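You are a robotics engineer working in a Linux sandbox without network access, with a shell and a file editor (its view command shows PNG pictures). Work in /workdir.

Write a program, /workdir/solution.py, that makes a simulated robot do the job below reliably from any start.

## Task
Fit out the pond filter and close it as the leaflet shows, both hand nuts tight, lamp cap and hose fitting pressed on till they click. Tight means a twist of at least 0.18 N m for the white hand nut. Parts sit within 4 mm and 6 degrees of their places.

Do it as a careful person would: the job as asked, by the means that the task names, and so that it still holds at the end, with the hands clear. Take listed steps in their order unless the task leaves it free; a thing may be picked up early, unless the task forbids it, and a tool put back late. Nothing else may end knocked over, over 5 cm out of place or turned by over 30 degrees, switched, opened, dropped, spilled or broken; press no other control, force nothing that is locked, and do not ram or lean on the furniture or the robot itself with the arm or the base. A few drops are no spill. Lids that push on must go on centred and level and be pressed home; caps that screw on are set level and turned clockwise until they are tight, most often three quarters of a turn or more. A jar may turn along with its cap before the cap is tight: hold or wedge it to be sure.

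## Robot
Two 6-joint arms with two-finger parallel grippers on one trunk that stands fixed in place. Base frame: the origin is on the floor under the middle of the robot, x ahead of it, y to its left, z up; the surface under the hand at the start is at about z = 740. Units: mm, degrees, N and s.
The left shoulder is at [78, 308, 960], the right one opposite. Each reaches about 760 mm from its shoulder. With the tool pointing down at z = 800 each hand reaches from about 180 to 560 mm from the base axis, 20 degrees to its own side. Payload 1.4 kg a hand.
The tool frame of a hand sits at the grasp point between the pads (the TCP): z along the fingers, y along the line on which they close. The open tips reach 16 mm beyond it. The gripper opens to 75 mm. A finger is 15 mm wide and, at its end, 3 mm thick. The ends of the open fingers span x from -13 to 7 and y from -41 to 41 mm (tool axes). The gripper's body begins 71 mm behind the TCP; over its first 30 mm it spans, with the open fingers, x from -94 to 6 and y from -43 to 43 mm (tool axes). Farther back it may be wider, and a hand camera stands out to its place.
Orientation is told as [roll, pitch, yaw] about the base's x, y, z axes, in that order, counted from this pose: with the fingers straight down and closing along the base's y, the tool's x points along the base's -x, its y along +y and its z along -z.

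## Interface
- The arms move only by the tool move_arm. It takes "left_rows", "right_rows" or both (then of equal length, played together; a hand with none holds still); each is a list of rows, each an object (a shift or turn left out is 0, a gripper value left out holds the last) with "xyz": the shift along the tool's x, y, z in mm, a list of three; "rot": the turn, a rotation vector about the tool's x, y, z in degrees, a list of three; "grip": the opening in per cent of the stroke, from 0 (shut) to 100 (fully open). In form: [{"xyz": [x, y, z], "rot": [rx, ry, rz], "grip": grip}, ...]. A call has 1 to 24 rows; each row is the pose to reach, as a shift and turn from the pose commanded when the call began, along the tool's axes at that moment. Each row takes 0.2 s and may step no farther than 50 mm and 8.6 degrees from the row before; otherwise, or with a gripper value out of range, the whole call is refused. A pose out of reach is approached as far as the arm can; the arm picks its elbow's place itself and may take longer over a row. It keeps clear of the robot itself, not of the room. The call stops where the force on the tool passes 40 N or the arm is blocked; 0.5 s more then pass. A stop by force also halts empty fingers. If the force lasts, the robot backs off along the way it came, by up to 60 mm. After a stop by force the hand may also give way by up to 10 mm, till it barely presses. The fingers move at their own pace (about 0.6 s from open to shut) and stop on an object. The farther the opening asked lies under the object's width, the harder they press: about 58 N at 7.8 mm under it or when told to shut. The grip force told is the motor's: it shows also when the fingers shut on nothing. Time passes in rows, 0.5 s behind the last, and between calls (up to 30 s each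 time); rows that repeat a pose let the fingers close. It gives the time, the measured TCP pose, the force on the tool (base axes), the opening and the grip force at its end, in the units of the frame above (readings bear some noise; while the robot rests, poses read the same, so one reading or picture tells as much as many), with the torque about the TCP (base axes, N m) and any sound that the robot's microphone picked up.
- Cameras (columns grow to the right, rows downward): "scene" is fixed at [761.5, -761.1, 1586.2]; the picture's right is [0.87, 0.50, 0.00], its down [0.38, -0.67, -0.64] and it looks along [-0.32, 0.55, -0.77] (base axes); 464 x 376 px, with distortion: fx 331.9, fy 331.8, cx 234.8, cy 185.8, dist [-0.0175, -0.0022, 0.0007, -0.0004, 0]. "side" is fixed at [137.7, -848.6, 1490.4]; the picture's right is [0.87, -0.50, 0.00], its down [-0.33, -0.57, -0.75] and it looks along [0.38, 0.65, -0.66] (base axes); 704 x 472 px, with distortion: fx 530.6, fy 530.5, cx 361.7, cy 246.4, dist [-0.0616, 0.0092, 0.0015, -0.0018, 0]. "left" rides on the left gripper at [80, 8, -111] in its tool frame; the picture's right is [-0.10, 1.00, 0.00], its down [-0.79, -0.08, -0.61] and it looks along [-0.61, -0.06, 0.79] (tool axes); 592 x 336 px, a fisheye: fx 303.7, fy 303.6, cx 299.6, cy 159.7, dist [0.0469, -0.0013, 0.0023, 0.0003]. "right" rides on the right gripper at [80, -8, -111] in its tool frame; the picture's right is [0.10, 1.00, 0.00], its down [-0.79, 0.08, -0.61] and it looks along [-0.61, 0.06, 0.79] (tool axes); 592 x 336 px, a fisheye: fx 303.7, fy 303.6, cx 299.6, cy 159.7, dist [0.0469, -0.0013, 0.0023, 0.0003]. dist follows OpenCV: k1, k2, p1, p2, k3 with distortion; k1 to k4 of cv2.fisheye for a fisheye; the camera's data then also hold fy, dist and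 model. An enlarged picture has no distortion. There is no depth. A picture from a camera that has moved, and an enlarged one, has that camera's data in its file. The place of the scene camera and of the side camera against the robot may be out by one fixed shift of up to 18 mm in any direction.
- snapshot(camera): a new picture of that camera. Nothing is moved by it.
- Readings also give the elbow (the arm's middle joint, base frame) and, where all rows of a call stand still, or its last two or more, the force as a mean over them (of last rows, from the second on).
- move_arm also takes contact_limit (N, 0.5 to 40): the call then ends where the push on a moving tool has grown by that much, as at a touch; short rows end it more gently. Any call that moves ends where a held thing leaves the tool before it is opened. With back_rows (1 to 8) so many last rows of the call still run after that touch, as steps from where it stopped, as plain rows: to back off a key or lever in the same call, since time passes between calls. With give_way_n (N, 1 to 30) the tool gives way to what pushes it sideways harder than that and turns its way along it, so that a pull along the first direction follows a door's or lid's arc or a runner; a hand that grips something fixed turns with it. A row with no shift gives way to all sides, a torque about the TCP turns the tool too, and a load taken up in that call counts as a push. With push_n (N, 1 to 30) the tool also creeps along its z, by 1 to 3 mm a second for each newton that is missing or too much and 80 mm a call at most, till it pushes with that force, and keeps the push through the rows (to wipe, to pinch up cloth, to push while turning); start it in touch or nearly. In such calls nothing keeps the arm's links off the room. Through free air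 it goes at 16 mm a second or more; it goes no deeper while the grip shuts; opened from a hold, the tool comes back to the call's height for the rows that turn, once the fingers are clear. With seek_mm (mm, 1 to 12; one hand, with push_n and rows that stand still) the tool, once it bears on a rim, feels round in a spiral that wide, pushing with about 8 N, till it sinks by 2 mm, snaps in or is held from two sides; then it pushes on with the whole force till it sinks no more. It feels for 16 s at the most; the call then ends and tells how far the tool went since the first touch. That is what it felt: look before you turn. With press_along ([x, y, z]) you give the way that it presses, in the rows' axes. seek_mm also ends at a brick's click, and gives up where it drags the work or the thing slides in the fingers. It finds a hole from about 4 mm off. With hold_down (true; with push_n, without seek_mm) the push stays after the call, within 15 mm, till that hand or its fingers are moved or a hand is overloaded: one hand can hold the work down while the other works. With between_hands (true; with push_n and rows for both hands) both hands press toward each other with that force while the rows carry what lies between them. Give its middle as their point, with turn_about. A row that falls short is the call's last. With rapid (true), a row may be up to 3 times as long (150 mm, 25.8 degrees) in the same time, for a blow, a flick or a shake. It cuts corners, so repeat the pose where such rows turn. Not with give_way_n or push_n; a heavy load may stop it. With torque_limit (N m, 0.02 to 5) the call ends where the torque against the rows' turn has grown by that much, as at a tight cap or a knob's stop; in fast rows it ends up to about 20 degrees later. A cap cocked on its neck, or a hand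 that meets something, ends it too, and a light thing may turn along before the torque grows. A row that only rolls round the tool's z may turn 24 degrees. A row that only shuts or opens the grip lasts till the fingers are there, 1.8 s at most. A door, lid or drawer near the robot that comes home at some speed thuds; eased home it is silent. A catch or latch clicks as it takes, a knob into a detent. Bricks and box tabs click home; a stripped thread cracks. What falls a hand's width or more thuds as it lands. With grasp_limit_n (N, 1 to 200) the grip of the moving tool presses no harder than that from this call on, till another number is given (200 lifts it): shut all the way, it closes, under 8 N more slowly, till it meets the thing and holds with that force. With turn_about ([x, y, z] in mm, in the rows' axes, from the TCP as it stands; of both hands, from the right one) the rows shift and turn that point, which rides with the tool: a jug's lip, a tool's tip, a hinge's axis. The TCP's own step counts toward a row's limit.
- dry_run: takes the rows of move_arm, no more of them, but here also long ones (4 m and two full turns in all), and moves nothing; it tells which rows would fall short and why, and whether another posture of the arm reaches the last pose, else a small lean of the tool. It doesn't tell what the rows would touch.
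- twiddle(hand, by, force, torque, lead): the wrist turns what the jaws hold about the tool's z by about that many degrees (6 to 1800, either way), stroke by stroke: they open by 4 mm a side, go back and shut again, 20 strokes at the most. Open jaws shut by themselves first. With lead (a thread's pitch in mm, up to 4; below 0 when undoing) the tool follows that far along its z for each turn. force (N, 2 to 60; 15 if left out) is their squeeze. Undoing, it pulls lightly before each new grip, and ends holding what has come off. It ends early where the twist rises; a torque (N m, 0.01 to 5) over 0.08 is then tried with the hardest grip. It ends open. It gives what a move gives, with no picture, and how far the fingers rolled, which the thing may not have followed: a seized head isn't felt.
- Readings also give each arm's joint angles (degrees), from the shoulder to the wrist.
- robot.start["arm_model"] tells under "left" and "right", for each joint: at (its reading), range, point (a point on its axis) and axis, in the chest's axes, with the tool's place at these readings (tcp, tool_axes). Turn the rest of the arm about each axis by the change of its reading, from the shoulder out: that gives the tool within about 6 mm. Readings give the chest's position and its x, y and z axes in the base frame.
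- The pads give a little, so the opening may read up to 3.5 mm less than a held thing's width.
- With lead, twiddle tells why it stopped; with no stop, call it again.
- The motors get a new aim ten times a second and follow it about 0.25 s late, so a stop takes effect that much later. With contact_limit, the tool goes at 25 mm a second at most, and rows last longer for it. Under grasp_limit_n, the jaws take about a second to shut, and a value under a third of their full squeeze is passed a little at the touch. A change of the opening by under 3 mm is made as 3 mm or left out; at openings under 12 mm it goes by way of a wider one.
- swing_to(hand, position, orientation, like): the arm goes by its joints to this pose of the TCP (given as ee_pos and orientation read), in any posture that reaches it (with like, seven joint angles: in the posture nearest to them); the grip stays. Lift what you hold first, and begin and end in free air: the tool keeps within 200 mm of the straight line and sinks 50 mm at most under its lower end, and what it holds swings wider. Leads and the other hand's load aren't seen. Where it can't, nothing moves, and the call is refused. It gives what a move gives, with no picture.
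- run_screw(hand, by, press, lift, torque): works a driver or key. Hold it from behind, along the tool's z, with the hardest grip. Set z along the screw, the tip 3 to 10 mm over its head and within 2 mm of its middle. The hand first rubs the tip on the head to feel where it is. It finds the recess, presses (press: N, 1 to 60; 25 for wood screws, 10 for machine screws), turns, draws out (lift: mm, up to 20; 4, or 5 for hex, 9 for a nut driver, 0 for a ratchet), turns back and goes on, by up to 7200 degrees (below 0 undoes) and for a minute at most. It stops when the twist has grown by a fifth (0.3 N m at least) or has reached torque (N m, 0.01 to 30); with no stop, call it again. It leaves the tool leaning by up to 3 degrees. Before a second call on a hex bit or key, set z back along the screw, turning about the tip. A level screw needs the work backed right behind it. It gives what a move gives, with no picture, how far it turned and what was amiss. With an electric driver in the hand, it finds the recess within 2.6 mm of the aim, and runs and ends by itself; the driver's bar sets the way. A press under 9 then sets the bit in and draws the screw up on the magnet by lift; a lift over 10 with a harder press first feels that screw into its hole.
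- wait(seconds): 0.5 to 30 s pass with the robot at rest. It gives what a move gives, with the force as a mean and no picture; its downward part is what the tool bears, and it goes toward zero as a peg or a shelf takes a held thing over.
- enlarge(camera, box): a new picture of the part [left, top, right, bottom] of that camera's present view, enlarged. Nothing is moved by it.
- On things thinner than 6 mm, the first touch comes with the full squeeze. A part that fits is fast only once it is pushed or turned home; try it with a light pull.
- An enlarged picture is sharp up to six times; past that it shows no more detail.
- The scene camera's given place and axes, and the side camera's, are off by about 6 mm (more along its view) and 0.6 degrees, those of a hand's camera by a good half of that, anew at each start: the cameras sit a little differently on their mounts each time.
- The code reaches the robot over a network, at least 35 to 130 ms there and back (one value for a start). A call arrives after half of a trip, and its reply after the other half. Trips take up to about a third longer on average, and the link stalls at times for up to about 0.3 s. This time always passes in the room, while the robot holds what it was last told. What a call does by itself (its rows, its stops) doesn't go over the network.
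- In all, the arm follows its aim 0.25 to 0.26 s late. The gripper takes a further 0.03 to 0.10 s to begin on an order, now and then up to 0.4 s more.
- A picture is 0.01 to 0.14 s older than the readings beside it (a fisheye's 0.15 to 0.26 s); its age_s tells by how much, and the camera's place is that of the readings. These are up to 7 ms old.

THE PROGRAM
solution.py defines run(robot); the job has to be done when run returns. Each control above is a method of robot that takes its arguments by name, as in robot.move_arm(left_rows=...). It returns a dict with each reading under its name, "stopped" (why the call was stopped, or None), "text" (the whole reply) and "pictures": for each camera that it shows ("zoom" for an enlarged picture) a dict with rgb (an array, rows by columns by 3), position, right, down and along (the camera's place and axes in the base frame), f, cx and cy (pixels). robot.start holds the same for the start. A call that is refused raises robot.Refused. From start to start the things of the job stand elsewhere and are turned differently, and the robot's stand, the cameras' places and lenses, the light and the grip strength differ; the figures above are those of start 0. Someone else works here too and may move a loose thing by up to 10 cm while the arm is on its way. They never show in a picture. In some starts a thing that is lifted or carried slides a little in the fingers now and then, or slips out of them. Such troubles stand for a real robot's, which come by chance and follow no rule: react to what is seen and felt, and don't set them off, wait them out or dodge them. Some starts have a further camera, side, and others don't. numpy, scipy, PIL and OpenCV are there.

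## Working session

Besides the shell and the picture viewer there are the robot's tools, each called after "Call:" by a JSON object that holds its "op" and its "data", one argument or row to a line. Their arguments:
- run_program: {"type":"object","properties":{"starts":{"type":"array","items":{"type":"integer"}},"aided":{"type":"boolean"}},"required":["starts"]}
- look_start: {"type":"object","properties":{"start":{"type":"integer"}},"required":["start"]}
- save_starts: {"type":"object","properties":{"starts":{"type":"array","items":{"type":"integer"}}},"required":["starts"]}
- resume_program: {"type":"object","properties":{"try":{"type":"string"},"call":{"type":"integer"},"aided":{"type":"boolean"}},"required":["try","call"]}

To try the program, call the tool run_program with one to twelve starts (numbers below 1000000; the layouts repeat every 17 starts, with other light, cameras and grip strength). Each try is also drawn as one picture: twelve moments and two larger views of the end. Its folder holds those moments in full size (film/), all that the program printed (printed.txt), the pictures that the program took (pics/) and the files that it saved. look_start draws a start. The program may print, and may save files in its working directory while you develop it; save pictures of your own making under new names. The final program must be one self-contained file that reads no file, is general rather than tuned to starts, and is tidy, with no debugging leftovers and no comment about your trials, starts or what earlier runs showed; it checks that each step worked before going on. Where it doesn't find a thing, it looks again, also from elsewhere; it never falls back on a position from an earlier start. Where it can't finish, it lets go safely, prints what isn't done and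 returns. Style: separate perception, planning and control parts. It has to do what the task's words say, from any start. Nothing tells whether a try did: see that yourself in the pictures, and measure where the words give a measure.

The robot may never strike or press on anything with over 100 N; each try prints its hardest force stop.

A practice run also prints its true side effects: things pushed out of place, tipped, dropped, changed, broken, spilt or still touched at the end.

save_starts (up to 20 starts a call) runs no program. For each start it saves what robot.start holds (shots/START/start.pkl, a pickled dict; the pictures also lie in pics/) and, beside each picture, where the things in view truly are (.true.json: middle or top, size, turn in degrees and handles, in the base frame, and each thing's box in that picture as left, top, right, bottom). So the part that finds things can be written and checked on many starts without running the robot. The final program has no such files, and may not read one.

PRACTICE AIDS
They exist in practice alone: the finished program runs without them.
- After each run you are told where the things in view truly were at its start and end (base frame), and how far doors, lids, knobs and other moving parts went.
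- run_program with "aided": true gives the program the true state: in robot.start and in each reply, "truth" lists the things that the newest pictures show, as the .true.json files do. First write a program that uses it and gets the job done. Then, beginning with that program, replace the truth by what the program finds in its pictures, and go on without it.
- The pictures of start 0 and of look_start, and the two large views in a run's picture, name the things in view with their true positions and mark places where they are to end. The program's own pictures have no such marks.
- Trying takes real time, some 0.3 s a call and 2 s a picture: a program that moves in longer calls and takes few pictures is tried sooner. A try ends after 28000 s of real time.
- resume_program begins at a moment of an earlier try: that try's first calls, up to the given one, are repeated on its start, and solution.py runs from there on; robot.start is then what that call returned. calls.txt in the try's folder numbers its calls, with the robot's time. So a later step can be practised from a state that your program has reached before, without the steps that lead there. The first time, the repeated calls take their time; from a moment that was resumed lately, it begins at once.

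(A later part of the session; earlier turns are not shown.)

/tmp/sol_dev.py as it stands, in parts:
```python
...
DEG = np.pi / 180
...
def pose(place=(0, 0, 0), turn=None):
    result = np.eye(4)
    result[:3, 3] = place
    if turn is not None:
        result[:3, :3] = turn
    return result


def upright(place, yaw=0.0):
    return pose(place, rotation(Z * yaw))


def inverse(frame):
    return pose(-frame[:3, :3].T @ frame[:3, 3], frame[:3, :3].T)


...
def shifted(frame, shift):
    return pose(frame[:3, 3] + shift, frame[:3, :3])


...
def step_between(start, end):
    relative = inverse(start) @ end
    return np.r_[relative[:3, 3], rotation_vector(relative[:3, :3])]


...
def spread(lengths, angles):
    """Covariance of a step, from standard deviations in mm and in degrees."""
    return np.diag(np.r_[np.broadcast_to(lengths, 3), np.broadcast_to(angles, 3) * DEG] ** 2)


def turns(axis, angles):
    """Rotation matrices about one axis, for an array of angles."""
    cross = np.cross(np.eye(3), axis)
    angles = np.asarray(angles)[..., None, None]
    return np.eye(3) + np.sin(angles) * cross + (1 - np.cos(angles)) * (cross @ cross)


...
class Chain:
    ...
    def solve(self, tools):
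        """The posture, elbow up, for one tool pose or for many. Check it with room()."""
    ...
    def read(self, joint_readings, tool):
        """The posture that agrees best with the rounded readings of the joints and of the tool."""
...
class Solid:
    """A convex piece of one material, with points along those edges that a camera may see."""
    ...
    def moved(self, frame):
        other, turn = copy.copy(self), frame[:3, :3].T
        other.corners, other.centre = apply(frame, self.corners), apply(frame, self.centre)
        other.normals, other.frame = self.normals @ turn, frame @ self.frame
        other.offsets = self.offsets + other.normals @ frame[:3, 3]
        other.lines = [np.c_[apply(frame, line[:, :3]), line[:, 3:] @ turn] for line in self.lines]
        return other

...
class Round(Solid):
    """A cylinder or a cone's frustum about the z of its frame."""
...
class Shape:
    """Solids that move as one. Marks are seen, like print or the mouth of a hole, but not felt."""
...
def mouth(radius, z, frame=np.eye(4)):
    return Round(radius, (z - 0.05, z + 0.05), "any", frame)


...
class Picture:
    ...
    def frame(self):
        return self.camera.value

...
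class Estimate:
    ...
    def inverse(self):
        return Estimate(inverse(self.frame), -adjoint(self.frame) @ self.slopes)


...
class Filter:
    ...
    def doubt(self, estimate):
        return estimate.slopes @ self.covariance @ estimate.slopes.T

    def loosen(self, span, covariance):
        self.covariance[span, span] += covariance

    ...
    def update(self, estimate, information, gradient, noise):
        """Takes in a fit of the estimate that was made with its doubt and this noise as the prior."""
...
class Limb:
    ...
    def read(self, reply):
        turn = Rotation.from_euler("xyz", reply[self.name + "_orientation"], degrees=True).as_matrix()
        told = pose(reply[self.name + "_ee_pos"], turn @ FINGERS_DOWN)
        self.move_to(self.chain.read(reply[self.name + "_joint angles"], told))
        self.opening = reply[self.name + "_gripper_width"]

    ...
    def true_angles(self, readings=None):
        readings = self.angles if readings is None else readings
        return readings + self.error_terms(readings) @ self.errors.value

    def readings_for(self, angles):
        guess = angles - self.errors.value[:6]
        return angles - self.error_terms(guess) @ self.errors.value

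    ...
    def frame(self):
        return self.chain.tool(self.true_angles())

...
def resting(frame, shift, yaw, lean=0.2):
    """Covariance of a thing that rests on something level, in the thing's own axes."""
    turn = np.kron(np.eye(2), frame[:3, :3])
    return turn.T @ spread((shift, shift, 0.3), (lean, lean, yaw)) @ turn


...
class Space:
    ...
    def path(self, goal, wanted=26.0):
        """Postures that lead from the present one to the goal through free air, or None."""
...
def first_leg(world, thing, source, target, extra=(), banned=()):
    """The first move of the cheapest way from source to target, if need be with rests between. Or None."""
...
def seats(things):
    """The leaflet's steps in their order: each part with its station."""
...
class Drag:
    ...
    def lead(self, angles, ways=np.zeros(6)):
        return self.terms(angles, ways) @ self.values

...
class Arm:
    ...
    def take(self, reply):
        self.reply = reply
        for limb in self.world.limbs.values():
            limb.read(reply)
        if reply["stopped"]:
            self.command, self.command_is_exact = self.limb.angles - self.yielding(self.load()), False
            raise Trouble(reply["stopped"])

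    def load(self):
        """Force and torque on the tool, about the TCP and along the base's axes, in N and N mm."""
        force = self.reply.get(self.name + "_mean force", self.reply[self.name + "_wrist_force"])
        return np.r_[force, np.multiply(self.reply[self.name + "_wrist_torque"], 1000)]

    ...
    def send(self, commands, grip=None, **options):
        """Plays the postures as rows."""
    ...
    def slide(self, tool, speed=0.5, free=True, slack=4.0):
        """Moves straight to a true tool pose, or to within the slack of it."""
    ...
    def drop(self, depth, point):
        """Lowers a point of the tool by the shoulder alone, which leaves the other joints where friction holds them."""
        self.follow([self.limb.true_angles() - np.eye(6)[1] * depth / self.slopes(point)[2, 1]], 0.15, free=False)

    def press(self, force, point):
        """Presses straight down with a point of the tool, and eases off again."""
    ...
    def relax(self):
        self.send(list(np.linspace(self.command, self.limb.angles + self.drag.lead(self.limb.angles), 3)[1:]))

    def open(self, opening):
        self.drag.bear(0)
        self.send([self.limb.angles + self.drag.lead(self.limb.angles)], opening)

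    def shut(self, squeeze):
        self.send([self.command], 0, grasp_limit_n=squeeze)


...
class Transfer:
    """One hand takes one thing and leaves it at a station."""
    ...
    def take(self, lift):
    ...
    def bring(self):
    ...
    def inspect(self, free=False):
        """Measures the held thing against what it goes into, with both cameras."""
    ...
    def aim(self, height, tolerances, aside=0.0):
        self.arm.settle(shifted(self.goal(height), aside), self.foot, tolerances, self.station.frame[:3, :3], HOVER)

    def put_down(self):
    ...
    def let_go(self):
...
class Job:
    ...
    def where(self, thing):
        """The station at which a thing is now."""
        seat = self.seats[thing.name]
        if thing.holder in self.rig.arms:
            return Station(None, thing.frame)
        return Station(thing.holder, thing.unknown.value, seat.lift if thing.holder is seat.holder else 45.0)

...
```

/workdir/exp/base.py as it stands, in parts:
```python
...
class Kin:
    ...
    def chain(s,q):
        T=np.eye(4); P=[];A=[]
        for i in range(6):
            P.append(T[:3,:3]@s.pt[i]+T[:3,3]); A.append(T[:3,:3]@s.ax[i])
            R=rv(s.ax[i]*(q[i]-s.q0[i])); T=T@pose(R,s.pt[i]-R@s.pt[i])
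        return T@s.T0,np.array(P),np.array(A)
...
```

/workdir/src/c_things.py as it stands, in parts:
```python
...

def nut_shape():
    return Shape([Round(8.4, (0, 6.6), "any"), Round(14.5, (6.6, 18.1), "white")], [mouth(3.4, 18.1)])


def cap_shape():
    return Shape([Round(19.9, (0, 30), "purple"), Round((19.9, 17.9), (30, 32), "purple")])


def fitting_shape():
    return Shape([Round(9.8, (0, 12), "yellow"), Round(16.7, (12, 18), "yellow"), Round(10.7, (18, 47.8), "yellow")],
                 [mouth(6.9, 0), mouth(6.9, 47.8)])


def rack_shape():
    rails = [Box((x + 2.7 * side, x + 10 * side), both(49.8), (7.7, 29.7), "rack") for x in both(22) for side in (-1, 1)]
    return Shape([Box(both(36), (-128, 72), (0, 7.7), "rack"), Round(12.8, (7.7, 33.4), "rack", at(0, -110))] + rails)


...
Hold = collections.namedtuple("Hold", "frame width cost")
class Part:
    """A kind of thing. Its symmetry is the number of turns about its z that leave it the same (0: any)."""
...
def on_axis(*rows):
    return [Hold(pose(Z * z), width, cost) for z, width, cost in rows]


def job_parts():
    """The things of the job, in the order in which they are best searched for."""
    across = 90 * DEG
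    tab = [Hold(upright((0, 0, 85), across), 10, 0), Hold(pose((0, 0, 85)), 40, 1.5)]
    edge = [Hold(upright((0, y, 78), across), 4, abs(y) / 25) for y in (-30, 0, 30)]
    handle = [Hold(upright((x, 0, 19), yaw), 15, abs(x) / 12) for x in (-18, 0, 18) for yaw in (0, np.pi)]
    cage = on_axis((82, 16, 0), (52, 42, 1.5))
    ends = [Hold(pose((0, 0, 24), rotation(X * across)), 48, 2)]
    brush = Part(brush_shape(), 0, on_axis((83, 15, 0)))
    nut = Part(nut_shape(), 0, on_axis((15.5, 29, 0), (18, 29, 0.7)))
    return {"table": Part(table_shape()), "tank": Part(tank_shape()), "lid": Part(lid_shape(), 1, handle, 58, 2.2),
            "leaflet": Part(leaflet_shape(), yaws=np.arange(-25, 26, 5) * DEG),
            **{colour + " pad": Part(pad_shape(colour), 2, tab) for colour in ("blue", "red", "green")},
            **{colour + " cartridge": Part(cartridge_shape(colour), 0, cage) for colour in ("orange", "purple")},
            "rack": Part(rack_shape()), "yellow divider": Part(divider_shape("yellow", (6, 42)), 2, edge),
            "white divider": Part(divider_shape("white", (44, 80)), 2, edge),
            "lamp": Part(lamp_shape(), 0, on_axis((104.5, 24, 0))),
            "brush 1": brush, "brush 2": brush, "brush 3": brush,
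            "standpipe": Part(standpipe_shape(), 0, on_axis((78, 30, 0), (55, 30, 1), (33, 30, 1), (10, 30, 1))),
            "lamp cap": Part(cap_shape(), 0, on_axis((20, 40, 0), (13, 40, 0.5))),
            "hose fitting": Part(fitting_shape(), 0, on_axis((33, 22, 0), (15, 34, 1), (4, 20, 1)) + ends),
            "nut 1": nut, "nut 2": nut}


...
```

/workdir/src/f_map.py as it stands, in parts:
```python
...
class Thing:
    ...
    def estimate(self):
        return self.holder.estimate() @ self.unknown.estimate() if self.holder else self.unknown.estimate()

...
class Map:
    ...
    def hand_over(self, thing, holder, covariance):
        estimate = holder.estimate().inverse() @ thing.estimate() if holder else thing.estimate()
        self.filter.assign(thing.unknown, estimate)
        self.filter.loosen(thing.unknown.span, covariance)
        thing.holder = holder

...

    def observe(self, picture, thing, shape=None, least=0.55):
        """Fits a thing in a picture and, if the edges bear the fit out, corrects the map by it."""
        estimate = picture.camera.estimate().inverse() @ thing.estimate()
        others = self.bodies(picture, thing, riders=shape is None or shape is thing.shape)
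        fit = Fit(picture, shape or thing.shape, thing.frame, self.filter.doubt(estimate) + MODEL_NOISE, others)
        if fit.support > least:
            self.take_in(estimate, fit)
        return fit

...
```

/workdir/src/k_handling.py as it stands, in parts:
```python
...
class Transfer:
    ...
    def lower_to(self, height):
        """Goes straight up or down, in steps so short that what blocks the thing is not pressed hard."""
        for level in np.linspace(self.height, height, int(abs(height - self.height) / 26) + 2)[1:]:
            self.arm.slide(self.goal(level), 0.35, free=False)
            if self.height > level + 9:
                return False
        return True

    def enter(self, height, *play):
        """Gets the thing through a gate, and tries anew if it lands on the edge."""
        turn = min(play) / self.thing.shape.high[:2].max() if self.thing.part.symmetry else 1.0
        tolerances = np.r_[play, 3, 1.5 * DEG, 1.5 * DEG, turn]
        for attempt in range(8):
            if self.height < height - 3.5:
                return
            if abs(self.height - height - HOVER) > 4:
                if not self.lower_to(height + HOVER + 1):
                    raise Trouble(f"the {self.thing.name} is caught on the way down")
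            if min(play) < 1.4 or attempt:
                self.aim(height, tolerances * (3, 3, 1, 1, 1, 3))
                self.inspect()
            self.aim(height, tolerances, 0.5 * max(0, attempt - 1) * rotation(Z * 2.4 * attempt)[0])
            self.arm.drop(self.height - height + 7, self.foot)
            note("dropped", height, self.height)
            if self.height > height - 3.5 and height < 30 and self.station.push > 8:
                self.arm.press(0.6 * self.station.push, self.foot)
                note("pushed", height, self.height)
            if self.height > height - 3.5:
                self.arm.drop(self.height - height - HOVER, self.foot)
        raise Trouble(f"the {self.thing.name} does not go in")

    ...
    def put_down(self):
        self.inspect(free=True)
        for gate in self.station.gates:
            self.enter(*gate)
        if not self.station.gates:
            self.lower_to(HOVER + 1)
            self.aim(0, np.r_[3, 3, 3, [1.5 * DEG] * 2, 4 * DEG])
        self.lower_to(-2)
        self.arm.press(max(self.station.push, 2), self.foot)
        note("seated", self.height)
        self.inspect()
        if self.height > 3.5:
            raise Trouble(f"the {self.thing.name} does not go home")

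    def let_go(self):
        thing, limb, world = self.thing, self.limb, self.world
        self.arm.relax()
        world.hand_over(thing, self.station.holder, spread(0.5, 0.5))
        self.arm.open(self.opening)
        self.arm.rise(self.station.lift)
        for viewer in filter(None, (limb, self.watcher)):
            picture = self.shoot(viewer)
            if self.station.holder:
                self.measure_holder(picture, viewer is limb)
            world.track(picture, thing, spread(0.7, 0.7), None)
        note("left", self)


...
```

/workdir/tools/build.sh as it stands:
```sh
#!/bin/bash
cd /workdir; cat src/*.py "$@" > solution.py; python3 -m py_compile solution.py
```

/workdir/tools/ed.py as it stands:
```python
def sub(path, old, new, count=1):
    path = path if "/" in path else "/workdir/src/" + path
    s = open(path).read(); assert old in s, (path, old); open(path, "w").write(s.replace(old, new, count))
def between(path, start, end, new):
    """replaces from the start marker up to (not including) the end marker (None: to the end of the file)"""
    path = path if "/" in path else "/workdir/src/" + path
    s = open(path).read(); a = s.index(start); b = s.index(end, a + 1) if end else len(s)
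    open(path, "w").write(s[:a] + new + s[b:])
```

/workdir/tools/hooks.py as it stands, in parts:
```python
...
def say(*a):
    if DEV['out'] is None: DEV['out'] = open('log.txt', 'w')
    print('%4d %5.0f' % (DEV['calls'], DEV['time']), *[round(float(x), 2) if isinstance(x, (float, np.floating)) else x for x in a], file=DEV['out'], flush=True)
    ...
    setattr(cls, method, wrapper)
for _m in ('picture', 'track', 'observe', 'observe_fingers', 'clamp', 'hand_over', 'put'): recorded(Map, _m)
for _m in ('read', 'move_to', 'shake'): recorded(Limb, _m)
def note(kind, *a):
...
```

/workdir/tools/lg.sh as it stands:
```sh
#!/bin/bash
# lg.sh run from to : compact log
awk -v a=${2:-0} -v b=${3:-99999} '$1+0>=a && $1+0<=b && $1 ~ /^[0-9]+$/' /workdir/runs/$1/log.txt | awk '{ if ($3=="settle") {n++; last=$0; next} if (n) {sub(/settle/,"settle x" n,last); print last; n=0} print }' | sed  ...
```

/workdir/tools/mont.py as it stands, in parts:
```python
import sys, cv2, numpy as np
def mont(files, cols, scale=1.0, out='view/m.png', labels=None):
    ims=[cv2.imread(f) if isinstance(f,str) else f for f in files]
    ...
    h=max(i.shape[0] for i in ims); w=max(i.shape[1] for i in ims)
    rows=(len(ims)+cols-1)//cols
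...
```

View /workdir/view/m.png

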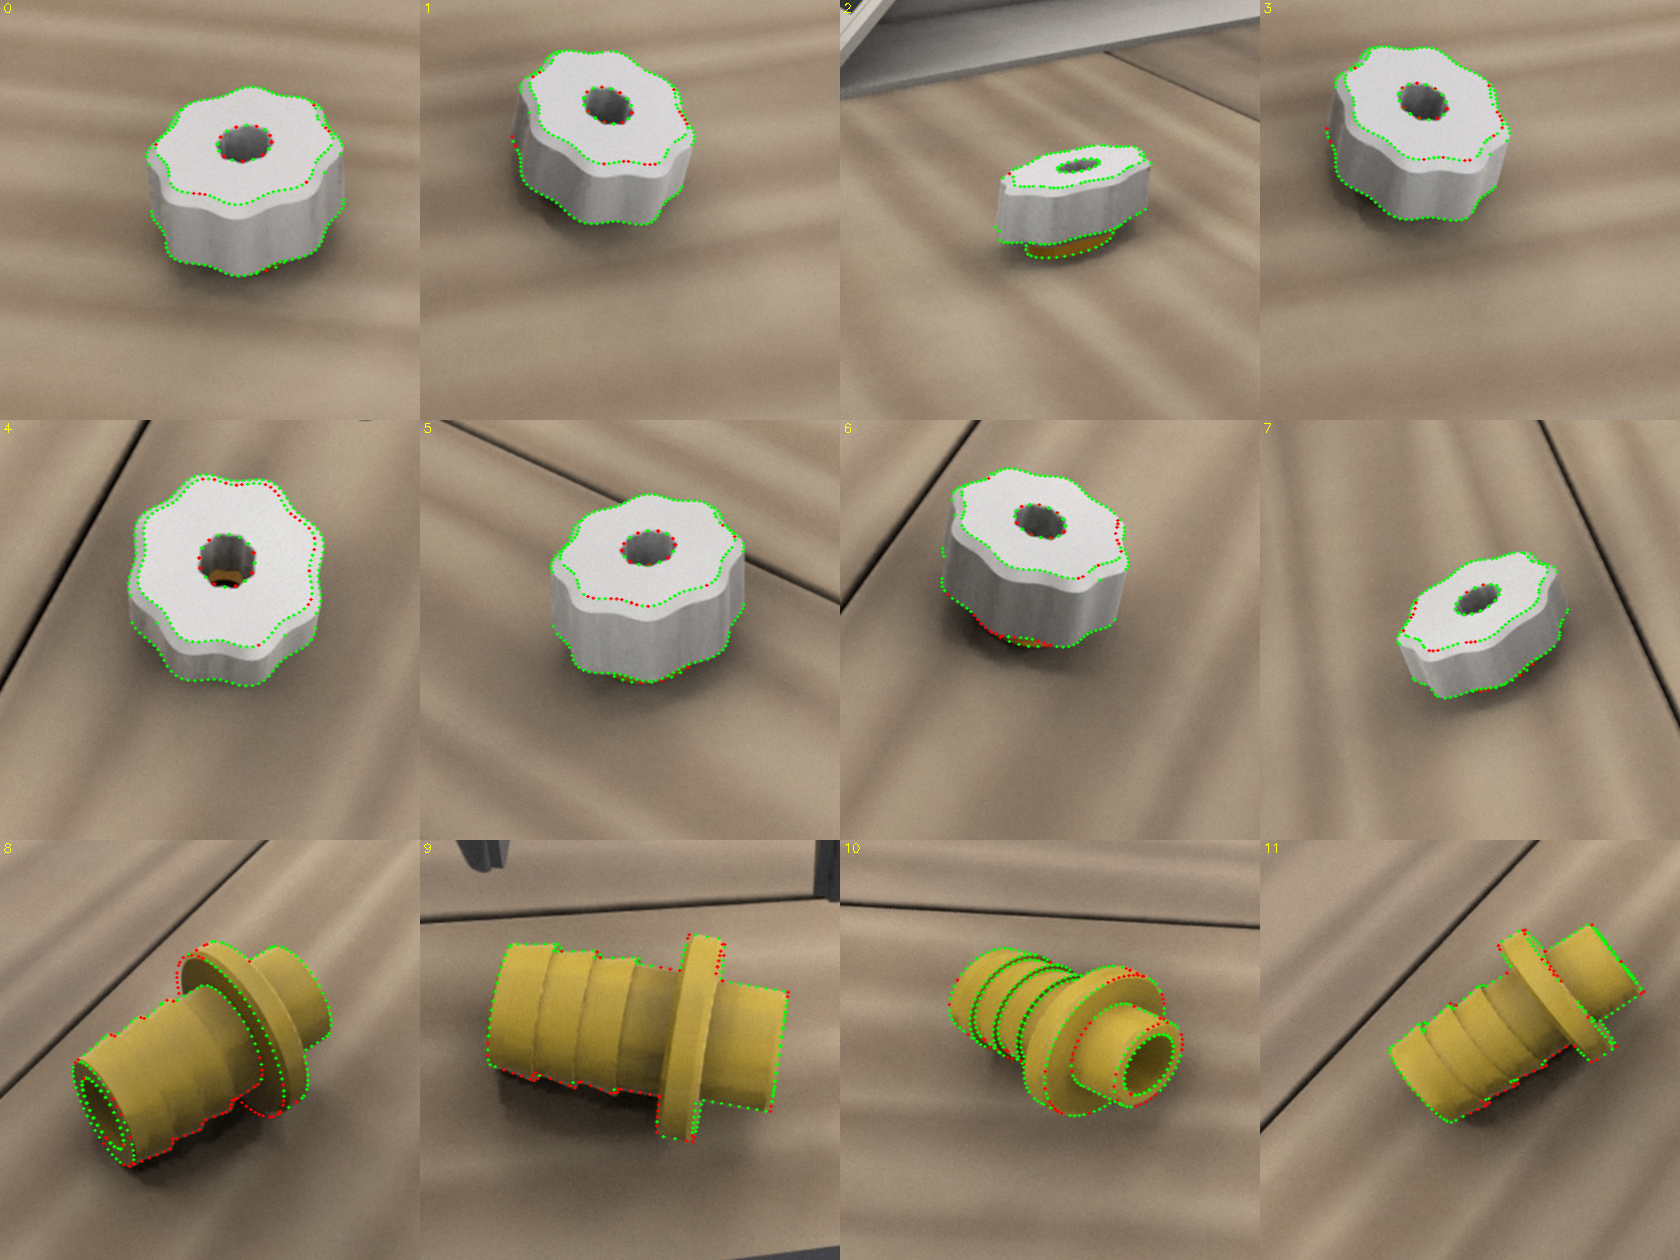

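```bash
cd /workdir; python - <<'E'
import sys; sys.path.insert(0,'tools')
from ed import *
between('c_things.py','def nut_shape','def cap_shape','''def nut_shape():
    angles = np.linspace(-22.5, 22.5, 7) * DEG
    radii, ways = 14.25 + 0.75 * np.cos(8 * angles), turns(Z, angles)[:, :, 0]
    rings = [(radii - inset)[:, None] * ways + z * Z for inset, z in ((0, 6), (0, 17), (1.45, 18.5))]
    lobe = Solid(np.vstack(rings + [6 * Z, 18.5 * Z]), "white", [pair for ring in rings for pair in zip(ring, ring[1:])])
    lobes = [lobe.moved(upright((0, 0, 0), yaw)) for yaw in np.arange(0, 360, 45) * DEG]
    return Shape([Round(8.4, (0, 6), "any")] + lobes, [mouth(4.1, 18.5)])


''')
between('c_things.py','def fitting_shape','def rack_shape','''def fitting_shape():
    barbs = [Round((11.7, 10.4), zs, "yellow") for zs in ((26.2, 33.2), (33.2, 40.2), (40.2, 48))]
    return Shape([Round(10, (0, 12), "yellow"), Round(17, (12, 18), "yellow"), Round(10.6, (18, 26.2), "yellow")] + barbs,
                 [mouth(7.2, 0), mouth(7, 48)])


''')
sub('c_things.py','''    nut = Part(nut_shape(), 0, on_axis((15.5, 29, 0), (18, 29, 0.7)))''','''    nut = Part(nut_shape(), 8, [Hold(upright((0, 0, z), yaw * DEG), width, cost)
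                                for z, cost in ((15.5, 0), (18, 0.7)) for yaw, width in ((0, 30), (22.5, 28.5))])''')
sub('c_things.py','on_axis((33, 22, 0), (15, 34, 1), (4, 20, 1))','on_axis((33, 23, 0), (15, 34, 1), (4, 20, 1))')
E
python - <<'E'
import json,glob,numpy as np
for s in range(17):
    d=json.load(open(f'/workdir/shots/{s}/pics/000_scene.true.json'))
    d=d if isinstance(d,list) else d['things']
    t=[x for x in d if 'tank' in x['name']][0]; c=np.array(t['centre'][:2]); y=np.radians(t['yaw']); u=np.array([np.cos(y),np.sin(y)])
    r=lambda p:int(min(np.linalg.norm(p-(60,k)) for k in (300,-300)))
    print(s,c,t['yaw'],'studs',r(c+142*u),r(c-142*u),'outlet',r(c+84*u),'inlet',r(c-95*u),[(x['name'][:9],r(np.array(x['centre'][:2]))) for x in d if 'nut' in x['name'] or 'lamp' in x['name']])
E
cat > exp/s2.py <<'E'
def tell(t, tag):
    r = robot.enlarge(camera=t.limb.name, box=[200, 0, 400, 200])
    tr = [x for x in r.get('truth', []) if 'nut' in x['name']]
    say(tag, 'h %.1f' % t.height, t.arm.load().round(1), 'open %.1f' % t.limb.opening, 'J6 %.0f' % (t.limb.angles[5] / DEG), [{k: v for k, v in x.items() if k not in ('box', 'size', 'name')} for x in tr][:1])
thing, seat = job.things['nut 1'], job.seats['nut 1']
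for n in ('nut 1', 'nut 2'): job.world.filter.loosen(job.things[n].unknown.span, spread(0, (0, 0, 12)))
while True:
    source = job.where(thing); leg = first_leg(job.world, thing, source, seat); note('leg', thing.route)
    t = Transfer(job.rig, thing, leg); t.take(source.lift); t.bring()
    if leg.destination is seat: break
    t.put_down(); t.let_go()
t.inspect(free=True); height = seat.gates[0][0]; tol = np.r_[.5, .5, 3, 1 * DEG, 1 * DEG, 1]
t.aim(height, tol * (3, 3, 1, 1, 1, 3)); t.inspect(); t.aim(height, tol); t.inspect(); t.aim(height, tol); tell(t, 'hover')
t.arm.drop(t.height - height + 7, t.foot); tell(t, 'dropped'); t.inspect()
t.arm.press(4, t.foot); tell(t, 'pressed'); t.inspect()
for k in range(4):
    centre = pose(t.station.frame[:3, 3])
    t.arm.slide(shifted(centre @ upright((0, 0, 0), -20 * DEG) @ inverse(centre) @ t.limb.frame, -1 * Z), 0.5, free=False); tell(t, 'turned')
t.inspect()
E
echo '{"script":"/workdir/exp/s2.py","state":"/workdir/runs/016_start5/state_597.pkl"}' > dev.json; tools/build.sh tools/hooks.py
```

```text
0 [516. -55.] -108.0 studs 426 546 outlet 460 inlet 552 [('ultraviol', 337), ('white han', 409), ('white han', 454)]
1 [472.  -8.] -80.0 studs 462 422 outlet 475 inlet 449 [('ultraviol', 313), ('white han', 249), ('white han', 335)]
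2 [533.  47.] 79.0 studs 512 491 outlet 517 inlet 520 [('ultraviol', 375), ('white han', 349), ('white han', 231)]
3 [421.  44.] -99.0 studs 395 400 outlet 434 inlet 409 [('ultraviol', 328), ('white han', 241), ('white han', 444)]
4 [458.  36.] -86.0 studs 451 406 outlet 476 inlet 426 [('ultraviol', 320), ('white han', 417), ('white han', 635)]
5 [420.  50.] -90.0 studs 415 375 outlet 447 inlet 391 [('ultraviol', 270), ('white han', 335), ('white han', 577)]
6 [481. -54.] -91.0 studs 431 473 outlet 449 inlet 495 [('ultraviol', 360), ('white han', 457), ('white han', 486)]
7 [409.  46.] -87.0 studs 410 359 outlet 439 inlet 379 [('ultraviol', 306), ('white han', 436), ('white han', 201)]
8 [523.  46.] 93.0 studs 469 512 outlet 489 inlet 531 [('ultraviol', 370), ('white han', 432), ('white han', 571)]
9 [494.  55.] -100.0 studs 462 470 outlet 500 inlet 475 [('ultraviol', 346), ('white han', 493), ('white han', 350)]
10 [410. -86.] -91.0 studs 354 428 outlet 371 inlet 456 [('ultraviol', 262), ('white han', 382), ('white han', 325)]
11 [402.  72.] -93.0 studs 406 359 outlet 443 inlet 371 [('ultraviol', 307), ('white han', 469), ('white han', 330)]
12 [454.  83.] -88.0 studs 466 396 outlet 496 inlet 409 [('ultraviol', 380), ('white han', 157), ('white han', 427)]
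13 [487. -30.] -87.0 studs 452 459 outlet 469 inlet 483 [('ultraviol', 313), ('white han', 341), ('white han', 648)]
14 [399.   6.] -89.0 studs 378 369 outlet 406 inlet 391 [('ultraviol', 299), ('white han', 308), ('white han', 484)]
15 [414. -80.] -91.0 studs 360 428 outlet 377 inlet 455 [('ultraviol', 233), ('white han', 498), ('white han', 386)]
16 [466. -63.] -93.0 studs 409 468 outlet 429 inlet 490 [('ultraviol', 262), ('white han', 516), ('white han', 465)]
```

Call:
{"op": "resume_program", "data": {
  "try": "016_start5",
  "call": 597,
  "aided": true
}}

```text
start 5: the program ran to its end; ended at 1062 s after 28 calls; force stops 0; side effects: pf nut1 is still touched; picture: runs/020_start5/film.png
truly, at the start (base frame, mm): filter tank middle [420.0, 50.0, 804.0], turned -90.0 degrees; yellow divider middle [233.0, 17.0, 792.0], turned -9.0 degrees; white divider middle [277.0, 10.0, 792.0], turned -9.0 degrees; grey standpipe middle [343.0, 283.0, 784.0], turned -109.0 degrees; orange cartridge middle [526.0, 537.0, 786.0], turned -107.0 degrees; purple cartridge middle [235.0, 265.0, 786.0], turned -137.0 degrees; blue filter pad middle [499.0, 343.0, 787.0], turned -59.0 degrees; red filter pad middle [561.0, 123.0, 787.0], turned -168.0 degrees; green filter pad middle [405.0, 513.0, 787.0], turned -88.0 degrees; black filter brush middle [609.0, 432.0, 786.0], turned -51.0 degrees; black filter brush middle [236.0, 390.0, 786.0], turned 140.0 degrees; black filter brush middle [390.0, 384.0, 786.0], turned -164.0 degrees; green filter lid middle [410.0, -222.0, 755.0], turned 0.0 degrees; ultraviolet lamp middle [237.0, -95.0, 801.0], turned -99.0 degrees; white hand nut middle [392.0, -347.0, 749.0], turned -115.0 degrees;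 white hand nut middle [637.0, -291.0, 749.0], turned -148.0 degrees
truly, at the end (base frame, mm): filter tank middle [420.0, 50.0, 804.0], turned -90.0 degrees; black filter brush middle [420.0, 145.0, 794.0], turned 34.0 degrees; green filter lid middle [419.0, 49.0, 863.0], turned -90.0 degrees; ultraviolet lamp middle [238.0, -95.0, 801.0], turned -99.0 degrees; white hand nut middle [392.0, -347.0, 749.0], turned -115.0 degrees; white hand nut middle [238.0, 148.0, 750.0], turned -66.0 degrees; purple lamp cap middle [470.0, -446.0, 756.0], turned 4.0 degrees; yellow hose fitting middle [240.0, -352.0, 755.0], turned 67.0 degrees; wooden parts stand middle [250.0, -14.0, 757.0], turned -99.0 degrees
                                                            ~~~~^^^^^^^^^^^^^^^^^^^^^^^^^^^^^^^^^^^^^^^^^^
  File "<string>", line 11, in <module>
  File "solution.py", line 2166, in put_down
    raise Trouble(f"the {self.thing.name} does not go home")
<run_path>.Trouble: the nut 1 does not go home

done 12 calls 625 cpu 10
```

```bash
cd /workdir; tools/lg.sh 020_start5; python tools/mont.py view/m.png 4 0.6 runs/020_start5/ov/*.jpg
```

```text
 597 0 leg ([('right', ([227., 142., 740.]), 23), ('left', ([414., 185., 853.]), 0)], (15.9))
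 601 1012 track r nut 1 sup 0.84 mer 0.84 n 210 [ 0.6 -2.6 -1.2] [-0.3 0. 9.1]
 603 1015 track r nut 1 sup 0.91 mer 0.91 n 206 [-2. -1. -0.8] [-0.1 0.4 -0.2]
 607 1022 settle x5 [ 0.3 -0.1 -0.6 0. 0.3 0. ]
 609 1024 track r nut 1 sup 0.92 mer 0.92 n 197 [-0.4 -2.1 -0.8] [-0.1 0.1 -0.3]
 613 1030 settle x5 [ 0.9 -0. -0.9 0.1 -0.2 -0.5]
 614 1032 shut 26.9 30 35.2
 619 1053 track r nut 1 sup 0.82 mer 0.82 n 189 [ 0.1 0.1 -0.3] [0.1 0.1 0.2]
 619 1053 inspect nut 1 [ 2.5 3.2 47.6] [ 0.6 -0.2 0.2] sd [1.8 1.9 1.9] [0.3 0.4 0.4] grip [-0.1 0.1 2.2 -0.2 -0.3 -0.1]
 621 1058 settle x1 [ 0.2 0.5 -0.8 0.2 -0. 0. ]
 623 1061 press 2.0 [ -0.9 -0.3 3.6 60. 10. -30. ] [228.1 140.5 767.8]
 624 1062 seated 3.89
 625 1062 track r nut 1 sup 0.84 mer 0.84 n 195 [-0. 0. -0.] [0.1 0.2 0. ]
 625 1062 inspect nut 1 [2. 4.4 3.9] [ 0.6 -0.3 -0. ] sd [1.9 1.9 1.9] [0.3 0.4 0.3] grip [-0.2 0.1 2.2 -0.2 -0.1 -0.1]
 625 1062 Traceback (most recent call last):
```

View /workdir/view/m.png

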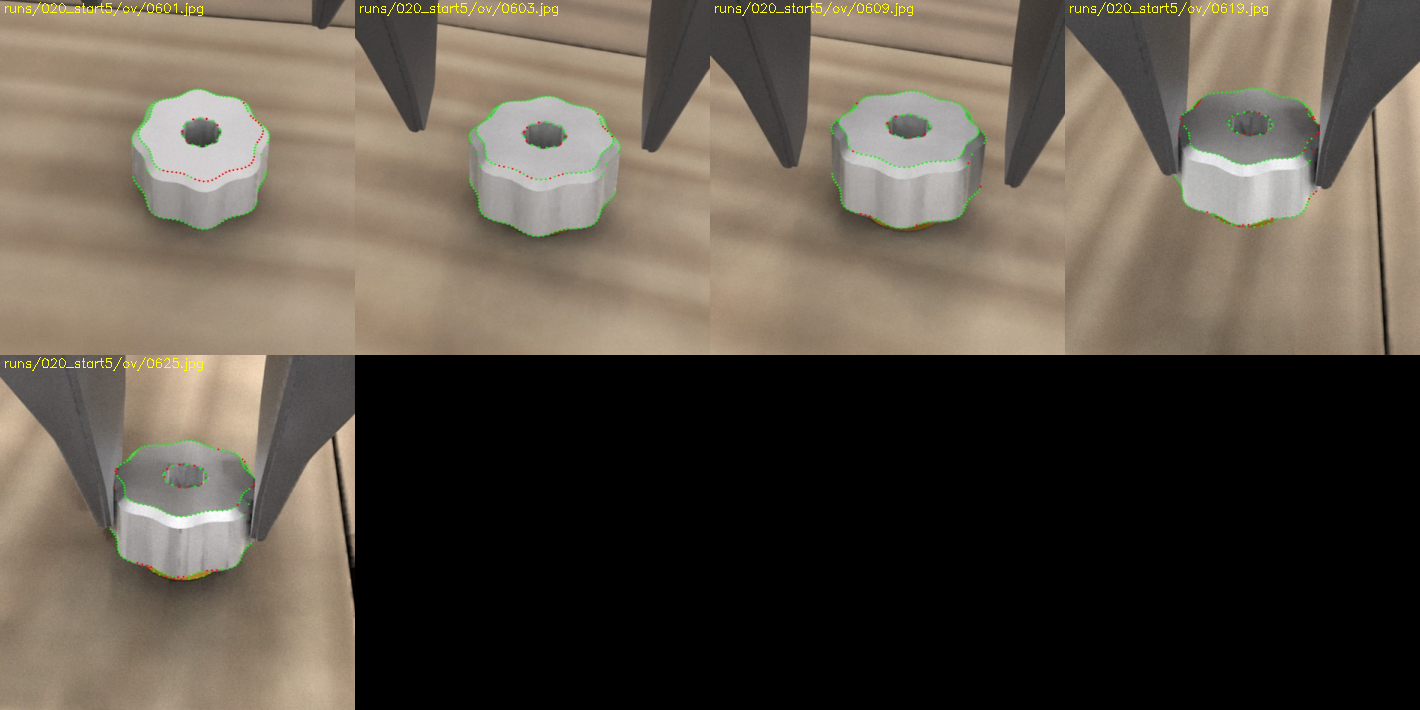

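```bash
cd /workdir; python - <<'E'
import sys; sys.path.insert(0,'tools')
from ed import *
sub('f_map.py','''    def observe(self, picture, thing, shape=None''','''    def pin(self, estimate, frame, covariance):
        """Takes in that an estimate lies near a frame, as a touch tells."""
        gradient = np.linalg.solve(self.filter.doubt(estimate) + covariance, step_between(estimate.frame, frame))
        self.filter.update(estimate, np.linalg.inv(covariance), gradient, np.zeros((6, 6)))

    def observe(self, picture, thing, shape=None''')
sub('k_handling.py','''        self.inspect()
        if self.height > 3.5:''','''        if not self.station.holder:
            return
        self.inspect()
        if self.height > 3.5:''')
sub('k_handling.py','''        world.hand_over(thing, self.station.holder, spread(0.5, 0.5))
''','''        world.hand_over(thing, self.station.holder, spread(0.5, 0.5) if self.station.holder else spread(1.5, 2))
        if not self.station.holder:
            world.pin(thing.estimate(), self.station.frame @ self.twin, resting(thing.frame, 50, 50))
''')
sub('k_handling.py','''        self.lower_to(-2)
''','''        self.lower_to(-2 if self.station.holder else -3.5)
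''')
sub('/workdir/tools/hooks.py',"'clamp', 'hand_over', 'put')","'clamp', 'hand_over', 'put')")
E
tools/build.sh tools/hooks.py
```

```text
(no output)
```

Call:
{"op": "resume_program", "data": {
  "try": "016_start5",
  "call": 597,
  "aided": true
}}

```text
start 5: the program ran to its end; ended at 1128 s after 73 calls; force stops 0; side effects: pf nut1 is still touched; picture: runs/021_start5/film.png
truly, at the start (base frame, mm): filter tank middle [420.0, 50.0, 804.0], turned -90.0 degrees; yellow divider middle [233.0, 17.0, 792.0], turned -9.0 degrees; white divider middle [277.0, 10.0, 792.0], turned -9.0 degrees; grey standpipe middle [343.0, 283.0, 784.0], turned -109.0 degrees; orange cartridge middle [526.0, 537.0, 786.0], turned -107.0 degrees; purple cartridge middle [235.0, 265.0, 786.0], turned -137.0 degrees; blue filter pad middle [499.0, 343.0, 787.0], turned -59.0 degrees; red filter pad middle [561.0, 123.0, 787.0], turned -168.0 degrees; green filter pad middle [405.0, 513.0, 787.0], turned -88.0 degrees; black filter brush middle [609.0, 432.0, 786.0], turned -51.0 degrees; black filter brush middle [236.0, 390.0, 786.0], turned 140.0 degrees; black filter brush middle [390.0, 384.0, 786.0], turned -164.0 degrees; green filter lid middle [410.0, -222.0, 755.0], turned 0.0 degrees; ultraviolet lamp middle [237.0, -95.0, 801.0], turned -99.0 degrees; white hand nut middle [392.0, -347.0, 749.0], turned -115.0 degrees; white hand nut middle [637.0, -291.0, 749.0], turned -148.0 degrees
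truly, at the end (base frame, mm): filter tank middle [420.0, 50.0, 804.0], turned -90.0 degrees; white divider middle [419.0, 8.0, 792.0], turned -90.0 degrees; grey standpipe middle [419.0, -34.0, 792.0], turned 159.0 degrees; black filter brush middle [420.0, 145.0, 794.0], turned 34.0 degrees; green filter lid middle [419.0, 49.0, 863.0], turned -90.0 degrees; ultraviolet lamp middle [238.0, -95.0, 801.0], turned -99.0 degrees; white hand nut middle [392.0, -347.0, 749.0], turned -115.0 degrees; white hand nut middle [420.0, 192.0, 870.0], turned -104.0 degrees; purple lamp cap middle [470.0, -446.0, 756.0], turned 4.0 degrees; yellow hose fitting middle [240.0, -352.0, 755.0], turned 67.0 degrees; leaflet middle [726.0, 78.0, 873.0], turned -91.0 degrees; wooden parts stand middle [250.0, -14.0, 757.0], turned -99.0 degrees
done 12 calls 670 cpu 18
```

```bash
cd /workdir; tools/lg.sh 021_start5 622 9999 260
```

```text
 626 1069 track l nut 1 sup 0.91 mer 0.91 n 234 [-0.9 -2.4 2. ] [-0.4 0.3 0.1]
 628 1072 track l nut 1 sup 0.89 mer 0.89 n 234 [-0.3 0.7 0.2] [-0. 0.2 -0.1]
 629 1074 settle x2 [-0.8 0.9 -0.3 -0.1 0. 0. ]
 631 1076 track l nut 1 sup 0.93 mer 0.93 n 234 [ 0.2 0.3 -0.3] [0. 0.1 0.1]
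 632 1078 settle x2 [ 0. 0.7 0.5 -0.2 -0.2 0.2]
 633 1079 shut 28.8 28.5 36.1
 637 1092 track l tank sup 1.00 mer 1.00 n 36 [ 0.5 -1.9 -0.4] [-0.2 -0. -0. ]
 637 1092 track l lid sup 0.88 mer 0.88 n 658 [-0.3 -0.2 -0.1] [ 0.1 0. -0.1]
 637 1092 track l nut 1 sup 0.87 mer 0.87 n 139 [-0.1 -0.1 0.3] [-0.1 0.2 0.3]
 638 1092 track r tank sup 0.82 mer 0.00 n 102 [-1. -0.7 -0.6] [-0.1 -0. -0.2]
 638 1092 track r lid sup 0.89 mer 0.89 n 511 [-0. -0.7 -0.3] [-0.1 0.3 -0. ]
 638 1092 track r nut 1 sup 0.94 mer 0.94 n 32 [-0.8 -0.4 -1.2] [-0.2 0.3 0.1]
 638 1092 inspect nut 1 [-0.2 0.3 30.1] [ 0.4 0.2 -0.1] sd [0.3 0.3 0.5] [0.3 0.3 0.4] grip [ 0.5 -0. -0.4 -0.3 -1. -0.4]
 639 1095 settle x2 [ 0.4 0.3 -0.5 0.1 -0.4 0. ]
 640 1095 track l tank sup 0.95 mer 0.95 n 44 [ 0.1 -0.2 0.1] [-0.1 -0. 0.2]
 640 1095 track l lid sup 0.88 mer 0.88 n 626 [ 0.1 0.4 -0.5] [ 0.1 -0. -0.2]
 640 1095 track l nut 1 sup 0.87 mer 0.87 n 130 [0.2 0.1 0.3] [ 0.1 -0.2 -0. ]
 641 1095 track r lid sup 0.91 mer 0.91 n 570 [-0.1 -0. 0.5] [0. 0.1 0.1]
 641 1095 track r nut 1 sup 0.91 mer 0.91 n 35 [-0.3 -0. -0.7] [-0.1 0. 0.1]
 641 1095 inspect nut 1 [-0. 1.4 21.9] [ 0.7 0.3 -0.2] sd [0.3 0.3 0.4] [0.3 0.3 0.3] grip [ 0.5 -0.1 -0.3 -0.3 -0.9 -0.5]
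 647 1106 settle x7 [-0.1 0.8 -0.5 0.5 0.3 0.1]
 648 1106 track l lid sup 0.89 mer 0.89 n 621 [ 1.1 -0.8 0.3] [-0. -0.2 -0.1]
 648 1106 track l nut 1 sup 0.86 mer 0.86 n 133 [0.2 0. 0.2] [ 0.1 -0.1 0. ]
 649 1106 track r lid sup 0.93 mer 0.93 n 508 [-0.3 -0. -0.1] [-0. 0.1 0. ]
 649 1106 track r nut 1 sup 0.88 mer 0.88 n 35 [-0.4 -0.1 -0.7] [-0.1 0.1 0. ]
 649 1106 inspect nut 1 [-0.3 1.8 22. ] [ 0.4 -0.5 -4. ] sd [0.4 0.4 0.5] [0.2 0.3 0.3] grip [ 0.4 -0.1 -0.2 -0.4 -0.9 -0.5]
 650 1108 settle x2 [ 0.8 0.4 -0.4 0.5 0.2 0. ]
 651 1108 hover h 21.9 [ 0.6 -0.5 -0.8 30. 20. -10. ] open 28.8 J6 10 [{'centre': [392.0, -347.0, 749.0], 'yaw': -115.0, 'tilt': 0, 'foot_top_z': [740.0, 759.0]}]
 653 1110 dropped h 9.1 [ 0. 0.6 -0.3 -10. -30. 20. ] open 28.8 J6 10 [{'centre': [392.0, -347.0, 749.0], 'yaw': -115.0, 'tilt': 0, 'foot_top_z': [740.0, 759.0]}]
 654 1110 track l lid sup 0.91 mer 0.91 n 553 [-0.3 -0.9 -0.5] [-0.2 0. 0. ]
 654 1110 track l nut 1 sup 0.86 mer 0.86 n 127 [0. 0. 0.1] [-0.3 0.8 0. ]
 655 1110 track r lid sup 0.91 mer 0.91 n 585 [0.1 0.1 0.2] [0. 0. 0.]
 655 1110 track r nut 1 sup 0.96 mer 0.96 n 31 [-0.4 -0.2 -0.5] [-0.1 0.1 -0. ]
 655 1110 inspect nut 1 [-0.4 0.5 9.2] [-0.2 -0.2 -2.9] sd [0.5 0.4 0.5] [0.2 0.3 0.3] grip [ 0.6 -0.1 0.1 -0.4 -1.8 -0.6]
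 656 1113 press 4.0 [ 1.8 -0.8 8.2 100. 30. 20. ] [414. 185.3 883.7]
 658 1114 pressed h 8.3 [ -1.5 -1. 1.1 150. -130. -20. ] open 28.8 J6 10 [{'centre': [392.0, -347.0, 749.0], 'yaw': -115.0, 'tilt': 0, 'foot_top_z': [740.0, 759.0]}]
 659 1114 track l lid sup 0.89 mer 0.89 n 550 [ 0.7 -0.6 -0.2] [-0. -0. -0.1]
 659 1114 track l nut 1 sup 0.84 mer 0.84 n 127 [0.1 0.1 0.3] [-0. 0. -0.]
 660 1114 track r lid sup 0.91 mer 0.91 n 578 [-0. 0.1 0.1] [ 0. 0. -0.]
 660 1114 track r nut 1 sup 0.92 mer 0.92 n 34 [-0.4 -0.2 -0.7] [-0.1 0. -0. ]
 660 1114 inspect nut 1 [-0.4 0.8 8.2] [-0. -0.1 -2.8] sd [0.5 0.4 0.5] [0.2 0.3 0.3] grip [ 0.5 -0.1 0.1 -0.5 -1.9 -0.6]
 662 1118 turned h 8.1 [ -1.5 -0.8 -0.3 10. -120. 60. ] open 28.8 J6 28 [{'centre': [392.0, -347.0, 749.0], 'yaw': -115.0, 'tilt': 0, 'foot_top_z': [740.0, 759.0]}]
 664 1121 turned h 8.2 [ -0.2 0.3 0.4 -20. -50. 0. ] open 28.8 J6 46 [{'centre': [392.0, -347.0, 749.0], 'yaw': -115.0, 'tilt': 0, 'foot_top_z': [740.0, 759.0]}]
 666 1124 turned h 7.9 [ 0.2 0.4 -0.3 0. 0. 20. ] open 28.8 J6 64 [{'centre': [392.0, -347.0, 749.0], 'yaw': -115.0, 'tilt': 0, 'foot_top_z': [740.0, 759.0]}]
 668 1127 turned h 7.7 [ -0.7 0.2 -0.9 -10. 20. 10. ] open 28.8 J6 83 [{'centre': [392.0, -347.0, 749.0], 'yaw': -115.0, 'tilt': 0, 'foot_top_z': [740.0, 759.0]}]
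 669 1127 track l tank sup 0.70 mer 0.55 n 83 [ 1.4 -0.1 -0.5] [ 0.1 -0.2 -0.3]
 669 1127 track l lid sup 0.98 mer 0.98 n 411 [ 0.3 -0.5 0.4] [-0. -0. 0.1]
 669 1127 track l nut 1 sup 0.82 mer 0.82 n 157 [ 0.2 -0. 0.5] [-0.1 0.2 -0. ]
 670 1127 track r tank sup 0.79 mer 0.79 n 97 [-0.4 0.2 0.5] [ 0.1 0. -0.1]
 670 1127 track r lid sup 0.89 mer 0.89 n 514 [-0. 0.1 -0.4] [0. 0. 0.]
 670 1127 track r nut 1 sup 0.92 mer 0.92 n 49 [-0.2 -0.2 -0.6] [ 0. 0.1 -0. ]
 670 1127 inspect nut 1 [-0.1 0.2 8.4] [ 0.1 0. -81.6] sd [0.2 0.2 0.4] [0.2 0.3 0.2] grip [ 0.7 -0.1 -0. -0.4 -2.2 -0.5]
```

```bash
cd /workdir; cat > exp/s4.py <<'E'
limb = job.world.limbs['left']; arm = job.rig.arms[limb]
def tell(tag):
    r = robot.enlarge(camera='left', box=[220, 60, 380, 220])
    tr = [x for x in r.get('truth', []) if 'nut' in x['name'] and x['centre'][2] > 800]
    say(tag, limb.frame[:3, 3], arm.load().round(1), 'open %.1f' % limb.opening, 'J6 %.0f' % (limb.angles[5] / DEG), [{k: v for k, v in x.items() if k not in ('box', 'size', 'name')} for x in tr][:1])
arm.take(robot.wait(seconds=0.5)); tell('start')
for k in range(7):
    r = robot.twiddle(hand='left', by=360, force=15, torque=0.25, lead=1.5)
    say([x for x in r if not x.startswith(('left', 'right', 'chest'))])
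    arm.reply = r; limb.read(r); tell('twiddled')
    if r['stopped']: break
E
echo '{"script":"/workdir/exp/s4.py","state":"/workdir/runs/021_start5/state_670.pkl"}' > dev.json; tools/build.sh tools/hooks.py
```

```text
(no output)
```

Call:
{"op": "resume_program", "data": {
  "try": "021_start5",
  "call": 670,
  "aided": true
}}

```text
start 5: the program ran to its end; ended at 1223 s after 6 calls; force stops 0; side effects: pf nut1 is still touched; picture: runs/022_start5/film.png
truly, at the start (base frame, mm): filter tank middle [420.0, 50.0, 804.0], turned -90.0 degrees; yellow divider middle [233.0, 17.0, 792.0], turned -9.0 degrees; white divider middle [277.0, 10.0, 792.0], turned -9.0 degrees; grey standpipe middle [343.0, 283.0, 784.0], turned -109.0 degrees; orange cartridge middle [526.0, 537.0, 786.0], turned -107.0 degrees; purple cartridge middle [235.0, 265.0, 786.0], turned -137.0 degrees; blue filter pad middle [499.0, 343.0, 787.0], turned -59.0 degrees; red filter pad middle [561.0, 123.0, 787.0], turned -168.0 degrees; green filter pad middle [405.0, 513.0, 787.0], turned -88.0 degrees; black filter brush middle [609.0, 432.0, 786.0], turned -51.0 degrees; black filter brush middle [236.0, 390.0, 786.0], turned 140.0 degrees; black filter brush middle [390.0, 384.0, 786.0], turned -164.0 degrees; green filter lid middle [410.0, -222.0, 755.0], turned 0.0 degrees; ultraviolet lamp middle [237.0, -95.0, 801.0], turned -99.0 degrees; white hand nut middle [392.0, -347.0, 749.0], turned -115.0 degrees; white hand nut middle [637.0, -291.0, 749.0], turned -148.0 degrees
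truly, at the end (base frame, mm): filter tank middle [421.0, 50.0, 804.0], turned -90.0 degrees; white divider middle [419.0, 8.0, 792.0], turned -90.0 degrees; grey standpipe middle [420.0, -34.0, 792.0], turned 159.0 degrees; black filter brush middle [421.0, 145.0, 794.0], turned 33.0 degrees; green filter lid middle [419.0, 49.0, 863.0], turned -90.0 degrees; ultraviolet lamp middle [238.0, -95.0, 801.0], turned -99.0 degrees; white hand nut middle [392.0, -347.0, 749.0], turned -115.0 degrees; white hand nut middle [421.0, 192.0, 870.0], turned -95.0 degrees; purple lamp cap middle [470.0, -446.0, 756.0], turned 4.0 degrees; yellow hose fitting middle [240.0, -352.0, 755.0], turned 67.0 degrees; leaflet middle [726.0, 78.0, 873.0], turned -91.0 degrees; wooden parts stand middle [250.0, -14.0, 757.0], turned -99.0 degrees
done 12 calls 676 cpu 1
```

```bash
cd /workdir; tools/lg.sh 022_start5 622 9999 400
```

```text
 672 1129 start [414.2 187.1 884.5] [ 0.8 -0.1 0.2 0. 50. 50. ] open 28.8 J6 82 [{'centre': [420.0, 192.0, 870.0], 'yaw': -104.0, 'tilt': 0, 'foot_top_z': [860.0, 879.0]}]
 673 1192 reply None ['fingers rolled: 8.0', 'strokes: 3']
 673 1192 ['stopped', 'text', 'time_s', 'fingers rolled', 'strokes', 'truth', 'pictures']
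 674 1192 twiddled [414.9 185.2 869.8] [ -0.8 0.5 -0.1 -60. -20. 60. ] open 75.0 J6 117 [{'centre': [420.0, 192.0, 870.0], 'yaw': -108.0, 'tilt': 0, 'foot_top_z': [860.0, 879.0]}]
 675 1223 reply the arm has no room for the strokes ['fingers rolled: 3.0', 'strokes: 3', 'stopped: the arm has no room for the strokes']
 675 1223 ['stopped', 'text', 'time_s', 'fingers rolled', 'strokes', 'truth', 'pictures']
 676 1223 twiddled [423.3 193.3 869.9] [ 2.5 -0.9 1. -50. -130. 70. ] open 29.0 J6 111 [{'centre': [421.0, 192.0, 870.0], 'yaw': -95.0, 'tilt': 0, 'foot_top_z': [860.0, 879.0]}]
```

```bash
cd /workdir; cat > exp/s4.py <<'E'
limb = job.world.limbs['left']; arm = job.rig.arms[limb]; thing = job.things['nut 1']; seat = job.seats['nut 1']
def tell(tag):
    r = robot.enlarge(camera='left', box=[220, 60, 380, 220])
    tr = [x for x in r.get('truth', []) if 'nut' in x['name'] and x['centre'][2] > 800]
    say(tag, limb.frame[:3, 3], arm.load().round(1), 'open %.1f' % limb.opening, 'J6 %.1f' % (limb.angles[5] / DEG), [list(x.values())[1:] for x in tr][:1])
def about(tool, angle):
    centre = pose(seat.frame[:3, 3]); return centre @ upright((0, 0, 0), angle) @ inverse(centre) @ tool
def stroke(angle, per_row, **options):
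    start = limb.frame; n = int(abs(angle) / per_row)
    tools = np.array([shifted(about(start, -angle * (k + 1) / n), -Z * (0.5 + 2 * angle / 2 / np.pi * (k + 1) / n)) for k in range(n)])
    offset = limb.angles - limb.readings_for(limb.true_angles())
    rows = [limb.readings_for(p) + offset for p in limb.chain.solve(tools)]
    ways = np.array([0, 0, 0, 0, 0, 1.0])
    try: arm.send([r + arm.drag.lead(r, ways) for r in rows], **options)
    except Trouble as t: say('stop', t, arm.load().round(1)); return False
    say('  end', arm.load().round(1), (arm.command - limb.angles) / DEG)
    arm.relax(); return True
arm.take(robot.wait(seconds=0.5)); tell('start')
for k in range(14):
    arm.open(38); arm.slide(about(limb.frame, 180 * DEG), 1.0, free=False); arm.shut(12); tell('gripped')
    ok = stroke(180 * DEG, 3.75 * DEG, torque_limit=0.15); tell('turned')
    if not ok: break
E
sed -i 's/^def stroke/def stroke/' exp/s4.py; tools/build.sh tools/hooks.py
```

```text
(no output)
```

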